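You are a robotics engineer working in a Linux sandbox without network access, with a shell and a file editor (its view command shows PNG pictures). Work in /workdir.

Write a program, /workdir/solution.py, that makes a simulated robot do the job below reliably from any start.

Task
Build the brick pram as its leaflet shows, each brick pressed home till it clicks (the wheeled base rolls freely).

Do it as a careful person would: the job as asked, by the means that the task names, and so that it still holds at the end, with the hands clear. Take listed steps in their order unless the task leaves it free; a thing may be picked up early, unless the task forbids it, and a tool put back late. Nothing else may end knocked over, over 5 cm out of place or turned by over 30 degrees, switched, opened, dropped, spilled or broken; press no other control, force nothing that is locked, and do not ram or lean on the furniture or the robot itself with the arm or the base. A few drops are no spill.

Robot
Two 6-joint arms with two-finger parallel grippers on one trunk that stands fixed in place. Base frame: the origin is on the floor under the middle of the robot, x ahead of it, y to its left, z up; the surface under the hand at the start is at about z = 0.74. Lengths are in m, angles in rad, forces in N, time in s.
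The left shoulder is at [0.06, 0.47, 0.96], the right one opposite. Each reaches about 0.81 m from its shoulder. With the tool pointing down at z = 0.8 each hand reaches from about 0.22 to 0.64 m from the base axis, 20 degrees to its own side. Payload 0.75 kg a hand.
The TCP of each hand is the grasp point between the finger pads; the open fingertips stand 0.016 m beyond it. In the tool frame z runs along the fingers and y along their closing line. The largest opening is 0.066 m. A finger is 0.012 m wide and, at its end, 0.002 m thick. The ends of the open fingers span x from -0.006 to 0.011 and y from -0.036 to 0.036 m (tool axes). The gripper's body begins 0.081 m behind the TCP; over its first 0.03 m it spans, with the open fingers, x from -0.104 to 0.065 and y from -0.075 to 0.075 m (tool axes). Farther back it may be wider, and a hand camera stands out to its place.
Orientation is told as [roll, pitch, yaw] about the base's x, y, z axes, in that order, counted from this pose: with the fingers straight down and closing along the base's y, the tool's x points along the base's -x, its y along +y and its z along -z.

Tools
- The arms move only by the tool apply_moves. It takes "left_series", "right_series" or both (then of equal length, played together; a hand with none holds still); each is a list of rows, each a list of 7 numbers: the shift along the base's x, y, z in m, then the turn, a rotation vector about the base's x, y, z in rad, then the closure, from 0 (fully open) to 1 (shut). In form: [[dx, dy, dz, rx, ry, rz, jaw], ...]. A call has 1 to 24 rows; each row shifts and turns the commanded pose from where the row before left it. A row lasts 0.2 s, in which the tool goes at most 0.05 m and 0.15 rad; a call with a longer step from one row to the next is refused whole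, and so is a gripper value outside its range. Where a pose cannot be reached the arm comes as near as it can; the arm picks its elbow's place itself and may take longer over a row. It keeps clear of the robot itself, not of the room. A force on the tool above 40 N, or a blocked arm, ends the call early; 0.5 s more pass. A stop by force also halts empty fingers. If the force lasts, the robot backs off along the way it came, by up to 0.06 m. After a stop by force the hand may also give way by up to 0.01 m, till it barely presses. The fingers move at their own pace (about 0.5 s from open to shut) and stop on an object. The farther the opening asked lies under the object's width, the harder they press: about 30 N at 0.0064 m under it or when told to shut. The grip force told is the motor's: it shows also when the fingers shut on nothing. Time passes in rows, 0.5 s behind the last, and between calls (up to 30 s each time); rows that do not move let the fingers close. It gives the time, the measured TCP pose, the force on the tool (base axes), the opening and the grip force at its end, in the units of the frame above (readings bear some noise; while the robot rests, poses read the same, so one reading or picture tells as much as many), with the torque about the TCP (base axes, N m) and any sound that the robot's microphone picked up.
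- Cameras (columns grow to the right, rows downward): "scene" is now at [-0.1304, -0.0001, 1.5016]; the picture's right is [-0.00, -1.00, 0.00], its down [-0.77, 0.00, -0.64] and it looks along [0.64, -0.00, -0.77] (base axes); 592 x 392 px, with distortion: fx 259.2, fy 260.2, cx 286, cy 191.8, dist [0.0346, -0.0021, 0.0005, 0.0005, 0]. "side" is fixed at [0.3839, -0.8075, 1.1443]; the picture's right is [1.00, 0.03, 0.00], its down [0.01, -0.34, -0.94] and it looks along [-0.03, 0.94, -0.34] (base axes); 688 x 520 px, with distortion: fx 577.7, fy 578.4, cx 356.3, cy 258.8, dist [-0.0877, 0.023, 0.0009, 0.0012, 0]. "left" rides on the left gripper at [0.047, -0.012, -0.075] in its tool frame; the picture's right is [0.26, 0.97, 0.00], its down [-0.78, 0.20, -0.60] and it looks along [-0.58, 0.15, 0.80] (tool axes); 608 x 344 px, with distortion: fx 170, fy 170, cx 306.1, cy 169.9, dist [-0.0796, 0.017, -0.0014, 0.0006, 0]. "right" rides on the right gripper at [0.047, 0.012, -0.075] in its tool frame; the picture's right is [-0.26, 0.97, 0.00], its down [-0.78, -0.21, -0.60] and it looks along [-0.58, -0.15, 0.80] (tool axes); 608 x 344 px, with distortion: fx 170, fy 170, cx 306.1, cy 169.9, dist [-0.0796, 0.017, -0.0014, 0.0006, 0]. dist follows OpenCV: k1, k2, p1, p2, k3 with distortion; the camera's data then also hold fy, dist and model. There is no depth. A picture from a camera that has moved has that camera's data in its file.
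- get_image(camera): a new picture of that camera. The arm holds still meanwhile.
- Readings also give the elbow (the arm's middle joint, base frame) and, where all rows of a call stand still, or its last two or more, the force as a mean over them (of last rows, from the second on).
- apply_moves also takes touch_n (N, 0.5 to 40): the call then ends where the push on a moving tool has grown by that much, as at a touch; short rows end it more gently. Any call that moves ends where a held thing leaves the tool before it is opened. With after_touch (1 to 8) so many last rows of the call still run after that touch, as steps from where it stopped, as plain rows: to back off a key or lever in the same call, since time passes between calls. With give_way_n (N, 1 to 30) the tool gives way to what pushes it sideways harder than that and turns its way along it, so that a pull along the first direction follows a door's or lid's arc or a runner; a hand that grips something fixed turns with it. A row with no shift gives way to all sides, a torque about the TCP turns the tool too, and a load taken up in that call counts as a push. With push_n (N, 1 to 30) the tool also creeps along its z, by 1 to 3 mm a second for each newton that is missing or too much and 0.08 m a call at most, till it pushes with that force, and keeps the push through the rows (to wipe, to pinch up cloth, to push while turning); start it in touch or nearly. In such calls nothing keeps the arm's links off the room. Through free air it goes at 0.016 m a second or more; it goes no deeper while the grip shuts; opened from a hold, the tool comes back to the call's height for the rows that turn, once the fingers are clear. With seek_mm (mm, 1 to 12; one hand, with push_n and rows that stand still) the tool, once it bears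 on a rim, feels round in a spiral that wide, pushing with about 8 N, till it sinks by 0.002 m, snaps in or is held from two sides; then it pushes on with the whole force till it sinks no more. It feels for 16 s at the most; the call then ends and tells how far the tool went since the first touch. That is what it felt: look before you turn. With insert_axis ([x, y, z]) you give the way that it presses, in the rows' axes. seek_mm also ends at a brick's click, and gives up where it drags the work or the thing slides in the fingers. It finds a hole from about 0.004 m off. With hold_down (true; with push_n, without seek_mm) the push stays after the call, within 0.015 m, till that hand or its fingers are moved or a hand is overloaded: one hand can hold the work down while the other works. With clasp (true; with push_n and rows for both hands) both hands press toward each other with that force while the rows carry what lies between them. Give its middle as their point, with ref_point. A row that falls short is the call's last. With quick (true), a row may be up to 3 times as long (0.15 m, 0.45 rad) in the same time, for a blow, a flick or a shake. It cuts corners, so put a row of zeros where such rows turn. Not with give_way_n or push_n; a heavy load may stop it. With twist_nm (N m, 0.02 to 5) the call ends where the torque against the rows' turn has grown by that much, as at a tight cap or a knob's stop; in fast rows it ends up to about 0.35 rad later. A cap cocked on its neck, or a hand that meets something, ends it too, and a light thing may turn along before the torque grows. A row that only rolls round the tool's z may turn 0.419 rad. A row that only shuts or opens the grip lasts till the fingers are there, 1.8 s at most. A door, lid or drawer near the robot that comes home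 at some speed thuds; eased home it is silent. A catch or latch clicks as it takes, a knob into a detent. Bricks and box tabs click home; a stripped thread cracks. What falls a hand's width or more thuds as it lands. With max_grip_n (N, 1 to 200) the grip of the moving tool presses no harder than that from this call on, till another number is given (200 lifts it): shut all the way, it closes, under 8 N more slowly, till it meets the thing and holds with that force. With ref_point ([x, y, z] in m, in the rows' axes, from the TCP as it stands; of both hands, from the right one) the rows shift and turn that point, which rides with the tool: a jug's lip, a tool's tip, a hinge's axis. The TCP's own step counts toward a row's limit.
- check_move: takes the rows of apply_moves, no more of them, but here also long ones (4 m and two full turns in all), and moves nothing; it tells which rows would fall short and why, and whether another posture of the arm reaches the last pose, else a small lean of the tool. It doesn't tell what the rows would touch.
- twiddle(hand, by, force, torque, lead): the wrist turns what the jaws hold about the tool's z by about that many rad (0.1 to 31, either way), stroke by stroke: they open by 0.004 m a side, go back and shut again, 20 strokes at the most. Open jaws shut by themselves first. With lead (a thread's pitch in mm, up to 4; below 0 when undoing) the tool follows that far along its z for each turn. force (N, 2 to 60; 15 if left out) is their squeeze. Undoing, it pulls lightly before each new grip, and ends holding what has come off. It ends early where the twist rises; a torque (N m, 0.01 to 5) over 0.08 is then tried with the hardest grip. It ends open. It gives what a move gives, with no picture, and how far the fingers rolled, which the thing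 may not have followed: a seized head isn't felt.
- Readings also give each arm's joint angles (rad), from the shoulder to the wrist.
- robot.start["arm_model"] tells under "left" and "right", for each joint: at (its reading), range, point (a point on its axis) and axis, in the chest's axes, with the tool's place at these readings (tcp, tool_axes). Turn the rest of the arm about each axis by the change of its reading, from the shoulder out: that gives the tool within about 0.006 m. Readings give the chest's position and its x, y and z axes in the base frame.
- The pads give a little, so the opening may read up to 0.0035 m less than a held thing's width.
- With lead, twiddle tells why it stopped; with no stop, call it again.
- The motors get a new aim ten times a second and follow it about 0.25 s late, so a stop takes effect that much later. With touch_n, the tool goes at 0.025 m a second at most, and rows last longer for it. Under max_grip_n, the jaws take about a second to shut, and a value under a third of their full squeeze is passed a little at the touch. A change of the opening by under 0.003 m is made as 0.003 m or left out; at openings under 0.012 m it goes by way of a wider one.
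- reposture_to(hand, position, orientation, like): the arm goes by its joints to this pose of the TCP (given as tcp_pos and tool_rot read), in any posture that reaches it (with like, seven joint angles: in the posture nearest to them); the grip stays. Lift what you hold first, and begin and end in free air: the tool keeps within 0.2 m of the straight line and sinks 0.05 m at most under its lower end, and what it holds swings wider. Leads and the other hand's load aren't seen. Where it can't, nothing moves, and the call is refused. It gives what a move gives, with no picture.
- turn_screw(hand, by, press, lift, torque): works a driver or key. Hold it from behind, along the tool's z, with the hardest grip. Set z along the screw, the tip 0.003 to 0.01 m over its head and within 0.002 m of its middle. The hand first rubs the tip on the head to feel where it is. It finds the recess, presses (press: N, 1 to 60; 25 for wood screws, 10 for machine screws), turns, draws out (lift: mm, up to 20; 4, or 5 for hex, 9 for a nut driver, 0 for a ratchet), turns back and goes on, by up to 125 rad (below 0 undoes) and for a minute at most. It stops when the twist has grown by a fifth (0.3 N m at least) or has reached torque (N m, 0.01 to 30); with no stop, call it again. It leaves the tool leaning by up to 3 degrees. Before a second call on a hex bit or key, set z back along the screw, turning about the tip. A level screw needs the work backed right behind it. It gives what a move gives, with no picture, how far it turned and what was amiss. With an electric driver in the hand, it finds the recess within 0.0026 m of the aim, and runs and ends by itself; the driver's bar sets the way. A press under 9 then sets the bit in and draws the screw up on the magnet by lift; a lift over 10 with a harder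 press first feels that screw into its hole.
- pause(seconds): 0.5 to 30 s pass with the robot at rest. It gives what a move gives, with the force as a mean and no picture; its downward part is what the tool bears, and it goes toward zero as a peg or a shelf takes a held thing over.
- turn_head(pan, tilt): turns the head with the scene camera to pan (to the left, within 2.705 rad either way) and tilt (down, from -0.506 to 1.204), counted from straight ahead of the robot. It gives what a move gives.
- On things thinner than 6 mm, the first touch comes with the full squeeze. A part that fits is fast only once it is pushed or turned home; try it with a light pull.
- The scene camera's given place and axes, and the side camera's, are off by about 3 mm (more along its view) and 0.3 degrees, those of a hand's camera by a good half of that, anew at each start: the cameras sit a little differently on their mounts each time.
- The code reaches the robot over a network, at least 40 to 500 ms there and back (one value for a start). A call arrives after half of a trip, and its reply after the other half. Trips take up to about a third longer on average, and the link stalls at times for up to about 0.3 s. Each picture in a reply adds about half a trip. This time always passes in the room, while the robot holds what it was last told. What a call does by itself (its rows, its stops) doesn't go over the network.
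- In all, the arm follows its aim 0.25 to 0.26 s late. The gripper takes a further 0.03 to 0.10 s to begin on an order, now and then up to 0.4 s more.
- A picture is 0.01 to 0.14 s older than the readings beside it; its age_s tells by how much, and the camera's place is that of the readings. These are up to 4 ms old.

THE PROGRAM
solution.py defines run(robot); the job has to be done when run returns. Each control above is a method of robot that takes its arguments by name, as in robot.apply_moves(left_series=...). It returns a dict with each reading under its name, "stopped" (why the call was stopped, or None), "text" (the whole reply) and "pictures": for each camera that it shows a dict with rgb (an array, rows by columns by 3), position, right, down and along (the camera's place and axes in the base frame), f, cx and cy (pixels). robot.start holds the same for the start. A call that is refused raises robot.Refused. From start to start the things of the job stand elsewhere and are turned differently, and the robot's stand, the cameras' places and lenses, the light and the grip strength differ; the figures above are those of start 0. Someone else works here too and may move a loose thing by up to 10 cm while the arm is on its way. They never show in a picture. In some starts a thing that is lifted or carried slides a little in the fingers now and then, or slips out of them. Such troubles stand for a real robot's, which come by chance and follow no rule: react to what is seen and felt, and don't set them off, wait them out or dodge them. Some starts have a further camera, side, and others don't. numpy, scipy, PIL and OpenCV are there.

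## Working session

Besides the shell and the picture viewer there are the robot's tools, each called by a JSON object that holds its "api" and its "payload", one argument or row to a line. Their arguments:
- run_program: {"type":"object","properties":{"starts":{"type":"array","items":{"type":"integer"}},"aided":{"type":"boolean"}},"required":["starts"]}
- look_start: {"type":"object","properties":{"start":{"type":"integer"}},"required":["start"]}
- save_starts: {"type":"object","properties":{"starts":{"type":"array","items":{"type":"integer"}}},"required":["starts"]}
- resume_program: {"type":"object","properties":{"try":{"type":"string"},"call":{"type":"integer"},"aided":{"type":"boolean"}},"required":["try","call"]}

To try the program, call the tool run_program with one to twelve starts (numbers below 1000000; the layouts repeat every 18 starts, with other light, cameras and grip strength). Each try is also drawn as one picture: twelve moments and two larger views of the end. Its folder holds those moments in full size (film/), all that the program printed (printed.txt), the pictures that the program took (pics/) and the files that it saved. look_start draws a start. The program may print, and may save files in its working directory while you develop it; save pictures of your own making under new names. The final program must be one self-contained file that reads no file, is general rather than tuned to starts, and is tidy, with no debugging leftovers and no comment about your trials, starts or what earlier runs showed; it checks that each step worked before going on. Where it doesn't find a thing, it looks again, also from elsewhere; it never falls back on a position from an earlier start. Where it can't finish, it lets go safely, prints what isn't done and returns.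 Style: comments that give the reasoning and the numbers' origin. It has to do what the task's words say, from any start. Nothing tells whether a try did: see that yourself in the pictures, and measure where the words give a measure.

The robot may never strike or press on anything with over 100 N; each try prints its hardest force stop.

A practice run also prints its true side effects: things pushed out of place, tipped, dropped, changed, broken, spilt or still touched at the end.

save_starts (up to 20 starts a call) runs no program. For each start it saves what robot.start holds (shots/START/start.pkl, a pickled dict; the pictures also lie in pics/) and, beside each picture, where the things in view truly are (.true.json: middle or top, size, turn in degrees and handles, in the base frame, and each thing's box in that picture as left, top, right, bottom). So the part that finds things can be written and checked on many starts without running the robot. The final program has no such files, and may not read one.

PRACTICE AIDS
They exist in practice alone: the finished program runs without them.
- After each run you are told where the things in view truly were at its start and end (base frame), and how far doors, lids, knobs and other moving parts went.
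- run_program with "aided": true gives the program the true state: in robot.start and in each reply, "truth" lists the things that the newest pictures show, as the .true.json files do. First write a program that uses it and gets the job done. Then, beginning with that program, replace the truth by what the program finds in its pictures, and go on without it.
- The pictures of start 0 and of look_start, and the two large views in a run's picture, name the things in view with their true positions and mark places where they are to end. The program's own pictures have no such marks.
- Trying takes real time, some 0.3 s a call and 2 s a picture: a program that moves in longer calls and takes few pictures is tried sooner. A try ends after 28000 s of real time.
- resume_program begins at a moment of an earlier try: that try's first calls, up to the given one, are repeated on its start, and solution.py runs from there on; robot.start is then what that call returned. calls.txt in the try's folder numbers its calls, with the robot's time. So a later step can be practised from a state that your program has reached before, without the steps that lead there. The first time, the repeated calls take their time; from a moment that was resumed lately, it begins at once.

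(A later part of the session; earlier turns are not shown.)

```bash
cd /workdir; cat src/c_vision.py src/f_hand.py
```

```text
# ---------------------------------------------------------------------------------------------
# Pictures: colours give a thing's place to some millimetres, edges to a tenth of one.
# ---------------------------------------------------------------------------------------------

def sample(image, pixels):
    flat = pixels.reshape(-1, pixels.shape[-2], 2).astype(np.float32)
    values = cv2.remap(image, flat[..., 0], flat[..., 1], cv2.INTER_LINEAR,
                       borderMode=cv2.BORDER_REPLICATE)
    return values.reshape(*pixels.shape[:-1], -1)


def fill_hull(canvas, pixels, value):
    hull = cv2.convexHull(np.rint(np.clip(pixels, -2000, 2000) * 16).astype(np.int32))
    cv2.fillConvexPoly(canvas, hull, value, shift=4)


def grown(mask, pixels):
    disc = cv2.getStructuringElement(cv2.MORPH_ELLIPSE, (2 * pixels + 1, 2 * pixels + 1))
    return cv2.dilate(mask, disc)


class View:
    """A picture with its camera.  blind is 1 on the pixels that are to be left out; screens are
    the things (shape, pose, margin) that may stand before what is looked for."""

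    def __init__(self, picture):
        self.image = np.asarray(picture["rgb"], np.float32)
        self.size = np.array(self.image.shape[1::-1])
        u, _, v = np.linalg.svd(np.array([picture[k] for k in ("right", "down", "along")]).T)
        self.pose = pose(u @ v, picture["position"])
        self.focal = np.array([picture["f"], picture.get("fy", picture["f"])])
        self.centre = np.array([picture["cx"], picture["cy"]])
        self.distortion = np.array(picture.get("dist", [0] * 5), float)
        self.blind = np.zeros(self.image.shape[:2], np.float32)
        self.smooth = cv2.GaussianBlur(self.image, (0, 0), 0.6)
        self.gradient = [cv2.Sobel(self.smooth, cv2.CV_32F, i, 1 - i) / 8 for i in (1, 0)]
        self.colours, self.screens = {}, []

    def project(self, T, points):
        """The pixels of points that are given in the frame T."""
        seen = apply(inverse(self.pose) @ T, points)
        x, y = np.moveaxis(seen[..., :2] / np.maximum(seen[..., 2:], MM), -1, 0)
        k1, k2, p1, p2, k3 = self.distortion
        r = np.minimum(x * x + y * y, 6.0)      # the lens model holds only inside the picture
        gain = 1 + r * (k1 + r * (k2 + r * k3))
        return np.stack([x * gain + 2 * p1 * x * y + p2 * (r + 2 * x * x),
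                         y * gain + 2 * p2 * x * y + p1 * (r + 2 * y * y)], -1) \
            * self.focal + self.centre

    def on_level(self, pixel, z):
        """The point at the height z that a pixel shows."""
        matrix = pose(np.diag([*self.focal, 1]))[:3, :3]
        matrix[:2, 2] = self.centre
        ray = cv2.undistortPoints(np.array([[pixel]], float), matrix, self.distortion)[0, 0]
        ray = self.pose[:3, :3] @ np.r_[ray, 1]
        return self.pose[:3, 3] + ray * (z - self.pose[2, 3]) / min(ray[2], -0.05)

    def silhouette(self, shape, T):
        mask = np.zeros_like(self.blind)
        for _, corners in shape.patches:
            fill_hull(mask, self.project(T, corners), 1)
        return mask

    def board_colour(self):
        """The colour of the birch board, or None if too little of it is in view."""
        red, green, blue = np.moveaxis(self.smooth + 1, 2, 0)
        birch = ((red > 1.06 * green) & (red < 1.42 * green) & (blue > 0.56 * green)
                 & (blue < 0.86 * green) & (green > 80) & (self.blind == 0))
        if birch.sum() < 1500:
            return None
        pixels = self.smooth[birch]
        unclipped = pixels[pixels[:, 0] <= max(245, np.percentile(pixels[:, 0], 10))]
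        return np.median(unclipped / unclipped[:, 1:2], axis=0) * np.median(pixels[:, 1])

    def sort_colours(self, board):
        """Tells for each pixel, from 0 to 1, how much it is of each colour.  Ratios to the
        board's colour cancel light and colour cast.  On that scale grey lies at red -0.16, blue
        0.27, and each limit lies where a blurred border is half brick and half board."""
        logs = np.log((self.smooth + 10) / (board + 10)).astype(np.float32)
        red, blue, light = logs[..., 0] - logs[..., 1], logs[..., 2] - logs[..., 1], logs.mean(2)
        from_grey, green = np.hypot(red + 0.16, blue - 0.27), -red - blue
        self.colours = {
            "blue": ramp(blue, 0.33, 0.5) * ramp(red, 0.05, -0.08),
            "red": ramp(red, 0.17, 0.43) * ramp(blue, 0.45, 0.35) * ramp(blue, -0.3, -0.15),
            "pink": ramp(red, 0.04, 0.14) * ramp(red, 0.6, 0.45) * ramp(blue, 0.16, 0.3)
            * ramp(light, -0.6, -0.35),
            "yellow": ramp(blue, -0.15, -0.35) * ramp(red, 0.5, 0.35),
            "white": ramp(from_grey, 0.19, 0.11) * ramp(green, 0, -0.06) * ramp(light, -0.5, -0.25),
            "dark": ramp(-light - from_grey, 0.1, 0.35) * ramp(from_grey, 0.55, 0.42)
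            * ramp(green, 0.12, 0.06),
            "board": ramp(np.hypot(red, blue), 0.2, 0.14) * ramp(light, -0.6, -0.4),
            "table": ramp(green, 0.04, 0.08) * ramp(red, -0.12, -0.18) * ramp(light, -0.8, -0.6),
        }


Sighting = namedtuple("Sighting", "pose score fill")


def spot(view, shape, T, yaws, radius):
    """Slides and turns the shape's coloured silhouette over the picture, up to radius from T
    and at T's height.  score: the pixels that fit less those that don't, and less the same colour
    all round it, so that a wide area of that colour scores 0; fill: the score per pixel."""
    middle = apply(T, shape.corners().mean(0))
    pixel = view.project(np.eye(4), middle)
    scale = view.focal[0] / np.linalg.norm(middle - view.pose[:3, 3])
    slide, margin = int(np.ceil(radius * scale)), int(np.ceil(4 * MM * scale))
    half = int(min(np.abs(view.project(T, shape.corners()) - pixel).max() * 1.4, 200)) + margin + 3
    size, corner = 2 * half + 1, np.rint(pixel).astype(int) - half
    window = np.float32([[1, 0, slide - corner[0]], [0, 1, slide - corner[1]]])
    names = list(dict.fromkeys(colour for colour, _ in shape.patches))
    *layers, seen = [cv2.warpAffine(layer * (1 - view.blind), window, (size + 2 * slide,) * 2)
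                     for layer in [view.colours[name] for name in names] + [1]]
    best = None
    for yaw in yaws:
        turned = pose(p=middle) @ pose(turn(Z * yaw)) @ pose(p=-middle) @ T
        eye = apply(inverse(turned), view.pose[:3, 3])
        canvas = np.zeros((3 * size, 3 * size), np.uint8)       # drawn finer, for soft borders
        for colour, corners in sorted(shape.patches,
                                      key=lambda patch: -np.linalg.norm(patch[1].mean(0) - eye)):
            fill_hull(canvas, 3 * (view.project(turned, corners) - corner) + 1,
                      1 + names.index(colour))
        masks = [cv2.resize(np.float32(canvas == 1 + i), (size, size),
                            interpolation=cv2.INTER_AREA) for i in range(len(names))]
        whole = sum(masks)
        ring = grown(whole, margin + 1) - grown(whole, 1)
        masks[0] = masks[0] - 0.5 * ring * masks[0].sum() / max(ring.sum(), 1)
        scores = sum(cv2.matchTemplate(layer, kernel, cv2.TM_CCORR) for layer, kernel
                     in zip(layers + [seen], [2 * mask for mask in masks] + [-whole]))
        _, score, _, (u, v) = cv2.minMaxLoc(scores)
        if best is None or score > best.score:
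            area = max((seen[v:v + size, u:u + size] * whole).sum(), 0.2 * whole.sum(), 1)
            shift = view.on_level(pixel + (u - slide, v - slide), middle[2]) \
                - view.on_level(pixel, middle[2])
            best = Sighting(moved(turned, shift), score, score / area)
    return best


class Outline:
    """The visible edges of a shape at the pose T, two pixels apart, and how they move with T."""

    def __init__(self, view, shape, T):
        eye = apply(inverse(T), view.pose[:3, 3])
        points, tangents, stretches, sorts = shape.edges(
            eye, 2 * np.linalg.norm(eye) / view.focal[0])
        pixels = view.project(T, points)
        free = ((pixels > 3) & (pixels < view.size - 4)).all(1) \
            & (sample(view.blind, pixels)[:, 0] < 0.1)
        for screen, at, margin in view.screens:
            free &= ~screen.hides(apply(inverse(at), view.pose[:3, 3]),
                                  apply(inverse(at) @ T, points), margin)
        along = view.project(T, points + 0.1 * MM * tangents) - pixels
        along /= np.linalg.norm(along, axis=1)[:, None] + 1e-12
        # The two edges of a face that is seen nearly edge-on would both cling to one step in the
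        # picture and hold the pose there, so both are left out.
        lines = np.flatnonzero(sorts == LINE)
        i, j = lines[KDTree(pixels[lines]).query_pairs(2.8, output_type="ndarray")].T
        crowded = (np.abs((along[i] * along[j]).sum(1)) > 0.9) \
            & (np.linalg.norm(np.cross(points[i] - points[j], tangents[i]), axis=1) > 2 * MM)
        free[i[crowded]] = free[j[crowded]] = False
        if free.sum() < 20:
            raise Setback("too little of it is in view")
        points, self.pixels, self.sorts = points[free], pixels[free], sorts[free]
        self.stretches = np.unique(stretches[free], return_inverse=True)[1]
        self.tangents = along[free]
        self.normals = self.tangents[:, ::-1] * (-1, 1)
        self.motion = np.stack([view.project(nudged(T, 1e-5 * change), points) - self.pixels
                                for change in np.eye(6)], 2) / 1e-5
        self.motion_across = np.einsum("ni,nik->nk", self.normals, self.motion)
        members = np.float32(self.stretches == np.arange(self.stretches.max() + 1)[:, None])
        self.counts = members.sum(1)
        self.mean = members / self.counts[:, None]      # averages over each stretch
        self.stretch_sorts = np.rint(self.mean @ self.sorts)

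    def contrast(self, view, chosen, shifts):
        """The step in colour across the chosen stretches, at each of the shifts of their
        points.  The mean over a stretch keeps faint edges and loses the grain."""
        points = chosen[self.stretches]
        at = self.pixels[points, None] + (shifts if shifts.ndim == 2 else shifts[points])
        steps = sum(sample(view.gradient[i], at) * self.normals[points, i, None, None]
                    for i in (0, 1))
        means = self.mean[chosen][:, points] @ steps.reshape(len(steps), -1)
        return np.linalg.norm(means.reshape(len(means), -1, 3), axis=2)


def search(view, shape, T, guess, sigma, reach=14):
    """The pose, up to reach pixels from T, at which the edges have most contrast.  Random poses
    are scored on tables of contrast that are blurred less and less, and the best are varied."""
    outline = Outline(view, shape, T)
    sides = np.isin(outline.stretch_sorts, (LINE, CURVE))
    holes = outline.stretch_sorts == STUD_HOLE
    if not sides.any():
        raise Setback("none of its sides is in view")
    steps = np.arange(-reach, reach + 0.1, 0.5)
    contrast = outline.contrast(view, sides, steps[:, None] * outline.normals[:, None])
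    contrast = np.maximum(0, contrast - 0.8 * gaussian_filter1d(contrast, 4, mode="nearest"))
    side_table = contrast / (contrast + 2.5) * outline.counts[sides, None]
    side_motion = outline.mean[sides] @ outline.motion_across
    if holes.any():
        grid = np.stack(np.meshgrid(steps[::2], steps[::2]), -1)
        contrast = outline.contrast(view, holes, grid.reshape(-1, 2))
        hole_table = (contrast / (contrast + 10) * outline.counts[holes, None]).reshape(
            -1, *grid.shape[:2])
        hole_motion = np.einsum("gn,nik->gik", outline.mean[holes], outline.motion)
    expected = offset(T, guess)
    stiffness = (side_motion.T * outline.counts[sides]) @ side_motion / outline.counts[sides].sum()
    random = np.random.default_rng(0)
    changes = expected + random.normal(size=(6000, 6)) * sigma
    for blur, keep in ((2, 150), (1.6, 100), (1.3, 60), (1, 40), (0.8, 20), (0.6, 10), (0.4, 3)):
        table = gaussian_filter1d(side_table, 2 * blur)
        i = np.clip(np.rint((changes @ side_motion.T + reach) * 2), 0, 4 * reach).astype(int)
        scores = table[np.arange(len(table)), i].sum(1)
        scores -= (((changes - expected) / sigma) ** 2).sum(1)
        if holes.any():
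            table = gaussian_filter1d(gaussian_filter1d(hole_table, blur, 1), blur, 2)
            i = np.rint(np.einsum("dk,gik->dgi", changes, hole_motion) + reach)
            i = np.clip(i, 0, 2 * reach).astype(int)
            scores += table[np.arange(len(table)), i[..., 1], i[..., 0]].sum(1)
        best = changes[np.argsort(-scores)[:keep]]
        scatter = np.linalg.cholesky(np.linalg.inv(stiffness / (0.45 * blur) ** 2
                                                   + np.diag(4 / sigma ** 2)))
        changes = np.vstack([best, best[random.integers(keep, size=2000)]
                             + random.normal(size=(2000, 6)) @ scatter.T])
    return nudged(T, best[0])


def refine(view, shape, T, guess, sigma):
    """Pulls the edges onto the nearest steps in colour, to a fraction of a pixel.  Bright areas
    spread a little into dark ones; that bleed is fitted too, or it would falsify the distance."""
    prior, bleed = np.diag(1 / np.r_[sigma, 1] ** 2), 0.0
    for reach in (2.5, 1.5, 1.5):
        outline = Outline(view, shape, T)
        steps = np.arange(-reach - 1.5, reach + 1.6, 0.5)
        across = outline.pixels[:, None] + steps[:, None] * outline.normals[:, None]
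        profile = sum(sample(view.image, across + i * outline.tangents[:, None])
                      for i in (-1, 0, 1)) / 3
        rise = (profile[:, 3:] + profile[:, 2:-1] - profile[:, 1:-2] - profile[:, :-3]) / 2
        slope, sign = np.linalg.norm(rise, axis=2), np.tanh(rise[:, 1:-1].sum(2) / 20)
        before, here, after = slope[:, :-2], slope[:, 1:-1], slope[:, 2:]
        peaks = (steps[1:-4] + steps[4:-1]) / 2 \
            + 0.25 * (before - after) / np.minimum(before - 2 * here + after, -1e-6)
        strength = ((here >= before) & (here > after)) * here ** 2 / (here ** 2 + 12 ** 2)
        trust = np.array([0.4, 1, 1, 0.3])[outline.sorts]
        change = np.zeros(6)
        for width in reach * np.array([0.6, 0.45, 0.33, 0.33]):
            miss = (peaks - bleed * sign - (outline.motion_across @ change)[:, None]) / width
            weights = strength * np.exp(-0.5 * np.minimum(miss ** 2, 50))
            total = weights.sum(1) + 1e-9
            motion = np.c_[outline.motion_across, (weights * sign).sum(1) / total]
            weighted = motion.T * np.minimum(total, 1) * trust / max(1, 2 * width) ** 2
            *change, bleed = np.linalg.solve(
                weighted @ motion + prior,
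                weighted @ ((weights * peaks).sum(1) / total) + prior @ np.r_[offset(T, guess), 0])
        T = nudged(T, change)
    return T


def support(view, shape, T):
    """For each point on the shape's sides and stud holes, from 0 to 1, whether the picture has
    an edge there.  On a true edge the contrast is about three times that beside it."""
    outline = Outline(view, shape, T)
    steps = np.arange(-3, 3.1, 0.5)
    contrast = outline.contrast(view, outline.counts > 0, steps[:, None] * outline.normals[:, None])
    on = contrast[:, np.abs(steps) < 0.6].max(1)
    beside = contrast[:, np.abs(steps) > 1.4].mean(1)
    clear = np.array([2.1, 2.1, 2.6, 1.7])[outline.stretch_sorts.astype(int)]
    found = ramp(on / (beside + 1) / clear, 0.55, 1)
    return found[outline.stretches[outline.sorts != STUD_RIM]]


def locate(view, shape, guess, sigma):
    T = search(view, shape, guess, guess, sigma)
    if sigma[0] > 2.5 * MM:     # after a long step the edges' motion has to be reckoned anew
        T = search(view, shape, T, guess, sigma)
    return refine(view, shape, T, guess, sigma)


def count_studs(view, shape, T):
    """Studs look alike, so a fit may be whole studs off.  Gives the pose, stud by stud from T,
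    at which most edges are found."""
    def found(T):
        try:
            return (support(view, shape, T) - 0.5).sum()
        except Setback:
            return -np.inf

    for _ in range(3):
        best = max([T] + [T @ pose(p=way * PITCH) for way in (X, -X, Y, -Y)], key=found)
        if best is T:
            break
        T = locate(view, shape, best, spread(2 * MM, 2 * DEG))
    return T


# ---------------------------------------------------------------------------------------------
# A hand with its camera
# ---------------------------------------------------------------------------------------------

# The left camera's place and axes (right, down, along) in the tool's frame, as the task gives
# them; the right one is its mirror image.
LEFT_MOUNT = pose(np.array([[0.2559, -0.7756, -0.5770], [0.9667, 0.2052, 0.1529],
                            [-0.0002, -0.5969, 0.8023]]), (0.0471, -0.0125, -0.076))
RIGHT_MOUNT = np.diag([1, -1, 1, 1]) @ LEFT_MOUNT @ np.diag([-1, 1, 1, 1])


class Hand(Arm):
    def __init__(self, robot, side):
        super().__init__(robot, side)
        self.nominal_mount = self.mount = LEFT_MOUNT if side == "left" else RIGHT_MOUNT
        self.mount_errors = []
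        self.board_colour = None
        self.held = None        # the pose of the thing in the fingers, in the tool's frame
        self.docked = False     # that thing is on the pram's studs and may cling to them

    def look(self):
        view = View(self.call("get_image", camera=self.side)["pictures"][self.side])
        if self.width > 0.064 and self.held is None and len(self.mount_errors) < 7:
            self._calibrate(view)
        view.pose = self.tool @ self.mount
        for side in (-1, 1):
            wedge = np.vstack([finger_section(self.width, side, h) for h in (0, 62 * MM)])
            for corners in (wedge, finger_knuckle(self.width, side)):
                fill_hull(view.blind, view.project(self.tool, corners), 1)
        view.blind = grown(view.blind, 3)
        colour = view.board_colour()
        self.board_colour = self.board_colour if colour is None else colour
        if self.board_colour is None:
            raise Setback(f"the {self.side} camera does not see the board")
        view.sort_colours(self.board_colour)
        return view

    def _calibrate(self, view):
        """The camera sits some millimetres off its given place.  The open fingertips show by how
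        much; the median keeps out a picture with something dark behind them."""
        view.pose = self.nominal_mount
        tool = locate(view, finger_outline(self.width), np.eye(4), spread(2.6 * MM, 0.2 * DEG))
        self.mount_errors.append(offset(np.eye(4), tool))
        self.mount = inverse(nudged(np.eye(4), np.median(self.mount_errors, axis=0))) \
            @ self.nominal_mount

    def register(self, seen, expected, level=True, axes=(1, 1, 1)):
        """Corrects the arm's readings by a thing that was seen elsewhere than expected, and
        gives the thing's pose after that.  The hand truly leans by up to 6 degrees, so a thing
        that is known to lie level tells where down is.  The readings' place is good to a
        centimetre or so; what is left over is the thing's own."""
        R = turn(np.cross(seen[:3, :3] @ expected[2, :3], Z) * level)
        if np.linalg.norm(rotvec(R @ self.lean)) > 11 * DEG:
            raise Setback("it does not lie level")
        tool = pose(R, seen[:3, 3] - R @ seen[:3, 3]) @ self.tool
        self.lean = R @ self.lean
        bias = tool[:3, 3] - self.read_pose[:3, 3]
        self.bias = np.clip(bias + (expected[:3, 3] - seen[:3, 3]) * axes, -0.025, 0.025)
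        return pose(R @ seen[:3, :3], seen[:3, 3] + self.bias - bias)

    def response(self, goal, carried):
        """How the frame carried (given in the tool's) moves with each joint, in goal's axes."""
        arm = self.tool[:3, :3] @ carried[:3, 3]
        shift = self.jacobian[:3] + np.cross(self.jacobian[3:].T, arm).T
        return np.vstack([goal[:3, :3].T @ shift, goal[:3, :3].T @ self.jacobian[3:]])

    def miss(self, goal, carried, drop=0.0):
        """By how much the frame carried would miss goal after sinking by drop.  Only the
        shoulder moves for that, which follows an arc; the arm's give at the touch takes back
        about half of the arc's way sideways."""
        miss, response = offset(goal, self.tool @ carried), self.response(goal, carried)
        if drop:
            arc = np.eye(6)
            arc[:2, 2] = -0.5 * response[:2, SHOULDER] / response[2, SHOULDER]
            miss, response = arc @ miss - np.r_[Z * drop, 0, 0, 0], arc @ response
        return miss, response

    def trim(self, miss, response, tolerance):
        """One step against the miss, with the set of joints that promises to leave least of it:
        each joint that moves adds its own scatter."""
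        miss, response = miss / tolerance, response / tolerance[:, None]
        best, least = None, np.inf
        for joints in JOINT_SETS:
            change = np.zeros(6)
            change[joints] = -np.linalg.lstsq(response[:, joints], miss, rcond=None)[0]
            left = np.sum((miss + response @ change) ** 2) \
                + 0.5 * np.sum((response * SCATTER)[:, joints] ** 2)
            if left < least:
                best, least = change, left
        self.step(best)

    def line_up(self, sight, drop, tolerance, pictures):
        """Trims till the miss is within the tolerance by the readings, and then checks by a new
        picture, with a third more for its noise.  sight(again) gives the goal and the frame
        carried, from a new picture if again."""
        for count in range(pictures + 1):
            goal, carried = sight(count > 0)
            if (np.abs(self.miss(goal, carried, drop)[0]) < 1.33 * tolerance).all():
                return True
            for _ in range(4 if count < pictures else 0):
                self.trim(*self.miss(goal, carried, drop), tolerance)
                if (np.abs(self.miss(goal, carried, drop)[0]) < tolerance).all():
                    break
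        return False

    def sink(self, goal, carried, depth, swing=0.0):
        """Lowers the frame carried along goal's z with the shoulder alone.  The other joints are
        put at ease, so that they don't give way when it touches.  The waist turns by swing, most
        of it beforehand."""
        start, end = self.slack_aim(), self.slack_aim(0)
        end[SHOULDER] -= depth / self.response(goal, carried)[2, SHOULDER]
        if swing:
            turned = (self.angles + self.edges()[int(swing < 0)])[WAIST]
            start[WAIST], end[WAIST] = turned + 0.7 * swing, turned + swing
        self.move([start, end] if swing else [end], pace=0.004)
```

```bash
cd /workdir; cat src/g_plan.py src/i_main.py
```

```text
# ---------------------------------------------------------------------------------------------
# Grips and plans
# ---------------------------------------------------------------------------------------------

# tool: the tool's pose in the thing's frame.  entry: how far the fingertips reach under its top.
Grip = namedtuple("Grip", "tool width opening entry tilt")
Plan = namedtuple("Plan", "cost hand item grip goal slot")

# The hand leans about its closing line, with its camera on the high side.  That brings the wrist
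# nearer to the shoulder and lets the camera look down on the studs.
TILTS = np.array([20, 28, 12, 35, 3, -8]) * DEG
# At these the camera, which looks across the fingers at 35 degrees, also sees a brick's side.
FLAT_TILTS = np.array([12, 3, -8, -18, -26]) * DEG
LONGEST_STRETCH = 0.583     # shoulder to wrist; the arm is straight at 0.606
PRAM_MARGIN = 0.07          # from the board's front edge to the pram's middle
PRAM_NEAREST = 0.375        # then a hand that leans back from its hood clears the robot's platform
WHEEL_MARGIN = 0.011        # no work is done on a pram with a wheel nearer to an edge than this


def make_grip(middle, closing, up, tilt, width, top, lowest):
    """The grip whose pads are on the vertical through middle, with the fingertips' low corner
    at the height lowest.  All in the thing's frame; heights run along up."""
    outward = np.cross(closing, -up)
    R = np.array([outward, closing, -up]).T @ turn(Y * tilt)
    corner = TIP_HALF_WIDTH * abs(np.sin(tilt))
    tip = middle + up * (lowest + corner - middle @ up)
    tip += outward * min(top - lowest, 10 * MM) / 2 * np.tan(tilt)
    return Grip(pose(R, tip - R @ TIP), width, min(FULL_OPENING, width + 12 * MM), top - lowest,
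                tilt)


def slot_grips(slot):
    """The grips with which a brick can go into its slot."""
    kind, closing = slot.kind, slot.pose[:3, :3].T @ slot.closing
    # Pads that close along y let the pram tip about them, so they stay inside its axles.
    x = slot.pose[0, 3]
    inward = (np.clip(x, -26 * MM, 26 * MM) - x) * slot.closing[1]
    # A pad that stood out beyond a thin brick's side would catch on the neighbour there.
    middle = np.array([inward, 2.5 * MM * slot.berth[1], 0]) @ slot.pose[:3, :3]
    # The fingertips must end above the studs beneath, or at least above the bricks beneath.
    lowest = 1.8 * MM if kind.height == PLATE else STUD_HEIGHT + 2.5 * MM
    grips = [make_grip(middle, side * closing, Z, tilt, 2 * np.abs(closing) @ half_size(kind),
                       kind.height, lowest)
             for side in (1, -1) for tilt in (FLAT_TILTS if slot.slim else TILTS)]
    # Fingers that leant toward the neighbour would come down on its ends.
    return [grip for grip in grips if not slot.abuts or (slot.pose @ grip.tool)[0, 2] > 0]


def seesaw_presses(slot):
    """One finger stands on the handle and the other 2 mm over the hood, as the brick goes home.
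    The pram tips only till the hood meets that finger, and as the axle is near the handle, that
    gets four fifths of the push.  A second hand on the hood would keep the pram from rolling,
    and a push of 1 N along it pries the handle off.  A long brick bears the fingertip between
    two studs, a round one bears its low corner on the rim of its stud."""
    single = slot.studs == 1
    handle = slot.pose[:3, 3] + Z * (slot.kind.height + STUD_HEIGHT) \
        - X * single * (STUD_RADIUS + STUD_BORE) / 2
    hood = HOOD_STUD + Z * 2 * MM + Y * handle[1]
    closing, opening = unit(handle - hood), np.linalg.norm(handle - hood) - TIP_THICKNESS
    up, presses = np.cross(closing, Y), []
    for side, tilt in itertools.product((1, -1), FLAT_TILTS):
        middle = (handle + hood) / 2 + Y * single * side * TIP_HALF_WIDTH * np.sign(tilt)
        press = make_grip(middle, side * closing, up, tilt, 0, middle @ up, middle @ up)
        presses.append(press._replace(width=opening, opening=opening))
    return presses


def top_presses(slot):
    """The ways to set the fingertips on a brick in its slot, in the pram's frame.  The low corner
    of the shut fingers bears between the studs, a little toward the pram's middle."""
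    if slot.overhangs:
        return seesaw_presses(slot)
    top, presses = slot.pose[2, 3] + slot.kind.height, []
    for side, tilt in itertools.product((1, -1), TILTS):
        closing = side * slot.closing
        middle = slot.pose[:3, 3] + np.cross(Z, closing) * TIP_HALF_WIDTH * np.sign(tilt)
        middle[0] -= np.sign(slot.pose[0, 3]) * 2 * MM
        presses.append(make_grip(middle, closing, Z, tilt, 0, top, top))
    return presses


def resting_axis(kind, T):
    """Which way is up in the frame of a brick that lies at T."""
    up = T[2, :3]
    if kind.form == "round" and abs(up[2]) < 0.7:
        return unit(up * (1, 1, 0))
    return np.sign(up) * (np.abs(up) == np.abs(up).max())


def loose_grips(kind, T, tilts):
    """The grips on the middle of a brick, however it lies."""
    half, up = half_size(kind), resting_axis(kind, T)
    middle, reach = Z * half[2], np.abs(up) @ half
    axes = [(axis, 2 * axis @ half) for axis in ((Y,) if kind.form == "slope" else (X, Y))]
    if kind.form == "round":
        axes = [(same[:3, 0], 2 * ROUND_RADIUS) for same in symmetries(kind)[:6]]
        if not up[2]:
            axes, reach = [(np.cross(up, Z), 2 * ROUND_RADIUS)], ROUND_RADIUS
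    lowest = middle @ up + max(-4.5 * MM, 1.8 * MM - reach)
    return [make_grip(middle, side * axis, up, tilt, width, middle @ up + reach, lowest)
            for axis, width in axes if abs(axis @ up) < 0.1 for side in (1, -1) for tilt in tilts]


def pram_grips(built):
    """The grips across the highest part that is as wide as the pram.  The fingers are lined up
    over the side walls, which they have to get past."""
    tops = [(slot.pose[2, 3] + BRICK, slot.pose[0, 3]) for slot in built
            if slot.kind.across == 2 and slot.kind.along == 4]
    top, x = max(tops + [(0, 0)], key=lambda at: (round(at[0] / MM), -abs(at[1])))
    walls = [slot.pose[2, 3] + BRICK for slot in built if slot.kind == BLUE_1X4]
    return [make_grip(X * np.clip(x, -26 * MM, 26 * MM), side * Y, Z, tilt * DEG,
                      2 * half_size(BASE)[1], max(walls + [top]), top - 10 * MM)
            for side in (1, -1) for tilt in (20, 10, 30, 0, 36, 42)]


class Planner:
    def __init__(self, table, hands):
        self.table, self.hands = table, hands
        self.failures = []      # (hand, kind, grip) of plans that did not work out

    def _cost(self, hand, kind, grip, start, goal):
        """Lower is better; None if the arm is too short."""
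        stretches = [hand.stretch(moved(T @ grip.tool, Z * 0.015)) for T in (start, goal)]
        if max(stretches) > LONGEST_STRETCH:
            return None
        repeats = sum(1 + 2 * np.allclose(grip.tool, old.tool, atol=0.01)
                      for who, what, old in self.failures if who is hand and what == kind)
        return (5 * max(0, stretches[0] - 0.55) + 10 * max(0, stretches[1] - 0.54)
                + 0.4 * abs(abs(grip.tilt) - TILTS[0]) + 0.2 * (grip.tilt < 0) + 0.05 * repeats
                + 0.3 * np.linalg.norm(goal[:3, 3] - start[:3, 3])
                + 0.005 * (3 - np.trace(start[:3, :3].T @ goal[:3, :3])))

    @staticmethod
    def _has_room(hand, T):
        """Whether the hand can be at T and above it and be corrected there: with roll to spare,
        and with the wrist bent, as a straight one cannot turn the hand sideways."""
        solutions = [hand.kinematics.solve(hand.as_read(moved(T, Z * z))) for z in (0, 0.05)]
        return all(angles is not None and abs(angles[5]) < 2.75 and angles[4] > 0.25
                   for angles in solutions)

    @staticmethod
    def _can_press(plan):
        """A hard push is commanded 3 cm deep, and the robot cuts short a command that would meet
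        its platform.  The pram may roll 15 mm toward that meanwhile."""
        T = plan.hand.as_read(moved(plan.goal @ plan.grip.tool, (-0.015, 0, -0.03)))
        return not meets_platform(apply(T, gripper_points(plan.grip.opening)))

    def _first_sound(self, plans, start=None):
        """The cheapest of the plans that passes the slower checks.  start: the thing's pose, if
        it is not the item's."""
        for plan in sorted((plan for plan in plans if plan.cost is not None),
                           key=lambda plan: plan.cost):
            at = plan.item.pose if start is None else start
            if (self.table.is_clear(plan.grip, at, plan.item)
                    and (self._can_press(plan) if plan.slot
                         else self.table.is_clear(plan.grip, plan.goal, plan.item))
                    and all(self._has_room(plan.hand, T @ plan.grip.tool)
                            for T in (at, plan.goal))):
                return plan
        return None

    def direct(self, slots, items, start=None, pram_pose=None):
        """A plan to take one of the upright items straight to one of the slots.  start and
        pram_pose stand in for the poses that the item and the pram have now."""
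        plans, pram_pose = [], self.table.pram_pose if pram_pose is None else pram_pose
        for slot, item in itertools.product(slots, items):
            at = item.pose if start is None else start
            for hand, grip, same in itertools.product(self.hands, slot_grips(slot),
                                                      symmetries(slot.kind)):
                grip = grip._replace(tool=same @ grip.tool)
                goal = pram_pose @ slot.pose @ inverse(same)
                plans.append(Plan(self._cost(hand, item.kind, grip, at, goal), hand, item, grip,
                                  goal, slot))
        return self._first_sound(plans, start)

    def free_spots(self, item, near):
        """The free places on the board for an item, the nearest first."""
        (x0, y0), (x1, y1) = self.table.board.min(0), self.table.board.max(0)
        spots = [np.array([x, y, BOARD_Z]) for x in np.arange(x0 + 0.045, x1 - 0.04, 0.04)
                 for y in np.arange(y0 + 0.045, y1 - 0.04, 0.04)]
        spots.sort(key=lambda spot: np.linalg.norm(spot - near[:3, 3]))
        return (spot for spot in spots if self.table.is_free(item.shape, pose(p=spot), item, 0.025))

    @staticmethod
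    def set_on(item, R, spot):
        """The pose of an item that is turned by R, with its middle over a spot that it touches."""
        T = pose(R, spot - R[:, 2] * item.kind.height / 2)
        return moved(T, Z * (spot[2] - apply(T, item.shape.corners())[:, 2].min()))

    def shift(self, item, helps):
        """A plan to put a brick that is hemmed in, turned badly or out of reach elsewhere, at a
        pose that helps."""
        grips = loose_grips(item.kind, item.pose, TILTS)
        level = turn(np.cross(item.pose[:3, :3] @ resting_axis(item.kind, item.pose), Z))
        for spot in self.free_spots(item, item.pose):
            plans = []
            for yaw in np.arange(-135, 181, 45) * DEG:
                goal = self.set_on(item, turn(Z * yaw) @ level @ item.pose[:3, :3], spot)
                if self.table.is_free(item.shape, goal, item, 0.02) and helps(goal):
                    plans += [Plan(self._cost(hand, item.kind, grip, item.pose, goal), hand, item,
                                   grip, goal, None) for hand in self.hands for grip in grips]
            plan = self._first_sound(plans)
            if plan:
                return plan
        return None

    def stand_up(self, item, start):
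        """A plan to give a fallen brick a quarter turn toward upright: the hand takes it leaning
        one way and puts it down leaning the other way.  The gripper's body allows 40 degrees each
        way; the brick drops the rest by itself."""
        grips = [grip for grip in loose_grips(item.kind, start, np.array([40, -40]) * DEG)
                 if (start[:3, :3] @ turn(grip.tool[:3, 1] * -2 * grip.tilt))[2, 2]
                 > start[2, 2] + 0.5 and self.table.is_clear(grip, start, item)]
        for spot in itertools.islice(self.free_spots(item, start), 12 if grips else 0):
            plans = []
            for grip, hand, yaw in itertools.product(grips, self.hands, range(-150, 181, 30)):
                R = turn(Z * yaw * DEG) @ start[:3, :3] @ turn(grip.tool[:3, 1] * -2 * grip.tilt)
                goal = self.set_on(item, R, spot)
                if self.table.is_free(item.shape, goal, item, 0.02):
                    plans.append(Plan(self._cost(hand, item.kind, grip, start, goal), hand, item,
                                      grip, goal, None))
            plan = self._first_sound(plans, start)
            if plan:
                return plan
        return None

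    def pram_move(self, gain, helps=None):
        """A plan to bring the pram to where both arms reach it best, or else to the best pose
        that helps.  None if it stands safely and would not come nearer by gain."""
        table = self.table

        def farthest(T):
            return max(np.linalg.norm((T[:3, 3] - hand.kinematics.points[SHOULDER])[:2])
                       for hand in self.hands)

        front = max(table.board[:, 0].min() + PRAM_MARGIN, PRAM_NEAREST)
        goals = sorted((pose(p=(front + x, y, BOARD_Z + DECK_HEIGHT))
                        for x in np.arange(0, 0.16, 0.015) for y in np.arange(-0.15, 0.16, 0.015)),
                       key=farthest)
        T = table.pram_pose
        safe = table.wheel_margin() > 2 * WHEEL_MARGIN and T[0, 0] > np.cos(20 * DEG)
        for goal in goals:
            if safe and farthest(T) < farthest(goal) + gain:
                return None
            if table.is_free(table.pram, goal, table.pram, 0.03) and (not helps or helps(goal)):
                plan = self._first_sound(
                    [Plan(self._cost(hand, BASE, grip, T, goal), hand, table.pram, grip, goal, None)
                     for hand in self.hands for grip in pram_grips(table.built)], T)
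                if plan:
                    return plan
        return None

    def review(self, slot):
        """A plan to press from above on the brick in a slot."""
        T = self.table.pram_pose
        return self._first_sound([Plan(self._cost(hand, BASE, grip, T, T), hand, self.table.pram,
                                       grip, T, slot)
                                  for hand in self.hands for grip in top_presses(slot)], T)

    def next_plan(self):
        """What to do next, or None if the next brick isn't seen or can't be had."""
        table = self.table
        if table.doubtful and table.rider is None:
            return self.review(table.doubtful) or self.pram_move(0.01) or self.pram_move(-0.03)
        slots = next(filter(None, ([slot for slot in line if slot not in table.built]
                                   for line in LEAFLET)))
        items = [item for item in table.items if item.kind == slots[0].kind]
        if table.doubtful:
            slots = [table.doubtful]
            items = [Item(slots[0].kind, table.pram_pose @ table.rider, True, riding=True)]
        upright = [item for item in items if item.upright()]

        def within_easy_reach(pram_pose):
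            plan = self.direct(slots, upright, pram_pose=pram_pose)
            return plan and plan.hand.stretch(plan.goal @ plan.grip.tool) < LONGEST_STRETCH - 0.01

        # Once it carries bricks, the pram is moved only if it has got well out of place or if
        # that brings a slot within reach.
        plan = None if table.doubtful else self.pram_move(0.07 if table.built else 0.02)
        plan = plan or self.direct(slots, upright)
        if upright and not table.doubtful:
            plan = plan or self.pram_move(0.02, within_easy_reach)
        for item in items:
            if item.upright():
                plan = plan or self.shift(item, lambda T: self.direct(slots, [item], T))
            else:
                plan = plan or self.stand_up(item, item.pose) \
                    or self.shift(item, lambda T: self.stand_up(item, T))
        if items:
            plan = plan or self.pram_move(-0.05, within_easy_reach) or self.pram_move(0.01)
        return plan

# ---------------------------------------------------------------------------------------------
# The whole job
# ---------------------------------------------------------------------------------------------

MOST_PLANS = 20         # without getting on by a brick


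class Builder:
    def __init__(self, robot):
        self.robot = robot
        self.hands = [Hand(robot, "left"), Hand(robot, "right")]
        self.table = Table()
        self.planner = Planner(self.table, self.hands)

    def park(self):
        for hand in self.hands:
            if not hand.parked:
                hand.park()

    def survey(self):
        self.park()
        self.table.survey(View(self.robot.get_image(camera="scene")["pictures"]["scene"]))

    def search(self):
        """Looks for the next brick from over the board, and gives a plan for it.  If it is not
        there, its own slot on the pram is looked at next."""
        table = self.table
        table.phantoms = []
        for hand in self.hands:
            for ahead in (0.08, 0.23):
                place = (min(table.board[:, 0].min() + ahead, 0.52),
                         hand.kinematics.points[SHOULDER, 1] / 2, CLEAR_Z + 0.03)
                hand.travel(pose(TOOL_DOWN, place))
                table.search(hand.look())
            hand.park()
            plan = self.planner.next_plan()
            if plan:
                return plan
        table.doubtful, table.rider = table.missing()[0], None
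        raise Setback("the brick is not in view or out of reach")

    def carry_out(self, plan):
        if plan.slot and plan.item is self.table.pram:
            return Review(self.table, plan).run()
        pickup = Pickup(self.table, plan)
        pickup.run()
        if plan.slot:
            return Fitting(self.table, plan).run()
        put_down(plan.hand, plan.grip, plan.goal)
        if pickup.is_pram:
            self.table.pram_pose = plan.goal
        else:
            pickup.item.inspected, self.table.doubtful = False, None

    def put_back(self, plan):
        """Takes a held brick up over the pram and back to the board."""
        hand, table, item = plan.hand, self.table, plan.item
        hand.ease()
        hand.rise(max(apply(table.pram_pose, table.pram.corners())[:, 2].max() + 0.04
                      - hand.tool[2, 3], 0.025))
        goal = item.pose
        if item.riding:
            spot = next(self.planner.free_spots(item, goal), goal[:3, 3])
            goal = self.planner.set_on(item, levelled(goal)[:3, :3], spot)
        put_down(hand, plan.grip, goal)
        table.doubtful = None

    def tidy_up(self, plan):
        """After a setback: sets down what is held and takes the hand away."""
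        hand = plan.hand
        try:
            if hand.held is not None and hand.width > plan.grip.width - 4 * MM:
                if not hand.docked and plan.item is not self.table.pram:
                    return self.put_back(plan)
                lower(hand, plan.grip)
        except Setback as setback:
            print(f"It could not be put back: {setback}.")
        let_go(hand, max(hand.width, plan.grip.opening))

    def work(self):
        """Makes one plan and carries it out."""
        self.survey()
        plan = self.planner.next_plan() or self.search()
        try:
            self.carry_out(plan)
        except Setback as setback:
            kind = BASE if plan.item is self.table.pram else plan.item.kind
            self.planner.failures.append((plan.hand, kind, plan.grip))
            self.tidy_up(plan)
            if isinstance(setback, Misfit) and not self.table.doubtful:
                self.table.doubt_last()
            raise

    def run(self):
        self.robot.turn_head(pan=0.0, tilt=0.98)    # the middle of the table, from the head
        most, plans = 0, 0
        while self.table.missing() and plans < MOST_PLANS:
            slot = self.table.missing()[0]
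            try:
                self.work()
            except Setback as setback:
                print(f"Setback at the {slot}: {setback}.")
            plans = 0 if len(self.table.built) > most else plans + 1
            most = max(most, len(self.table.built))
        try:
            self.park()
        except Setback as setback:
            print(f"The hands could not be parked: {setback}.")
        missing = self.table.missing()
        print("Not fitted: " + ", ".join(map(str, missing)) if missing else "The pram is built.")


def run(robot):
    Builder(robot).run()
```

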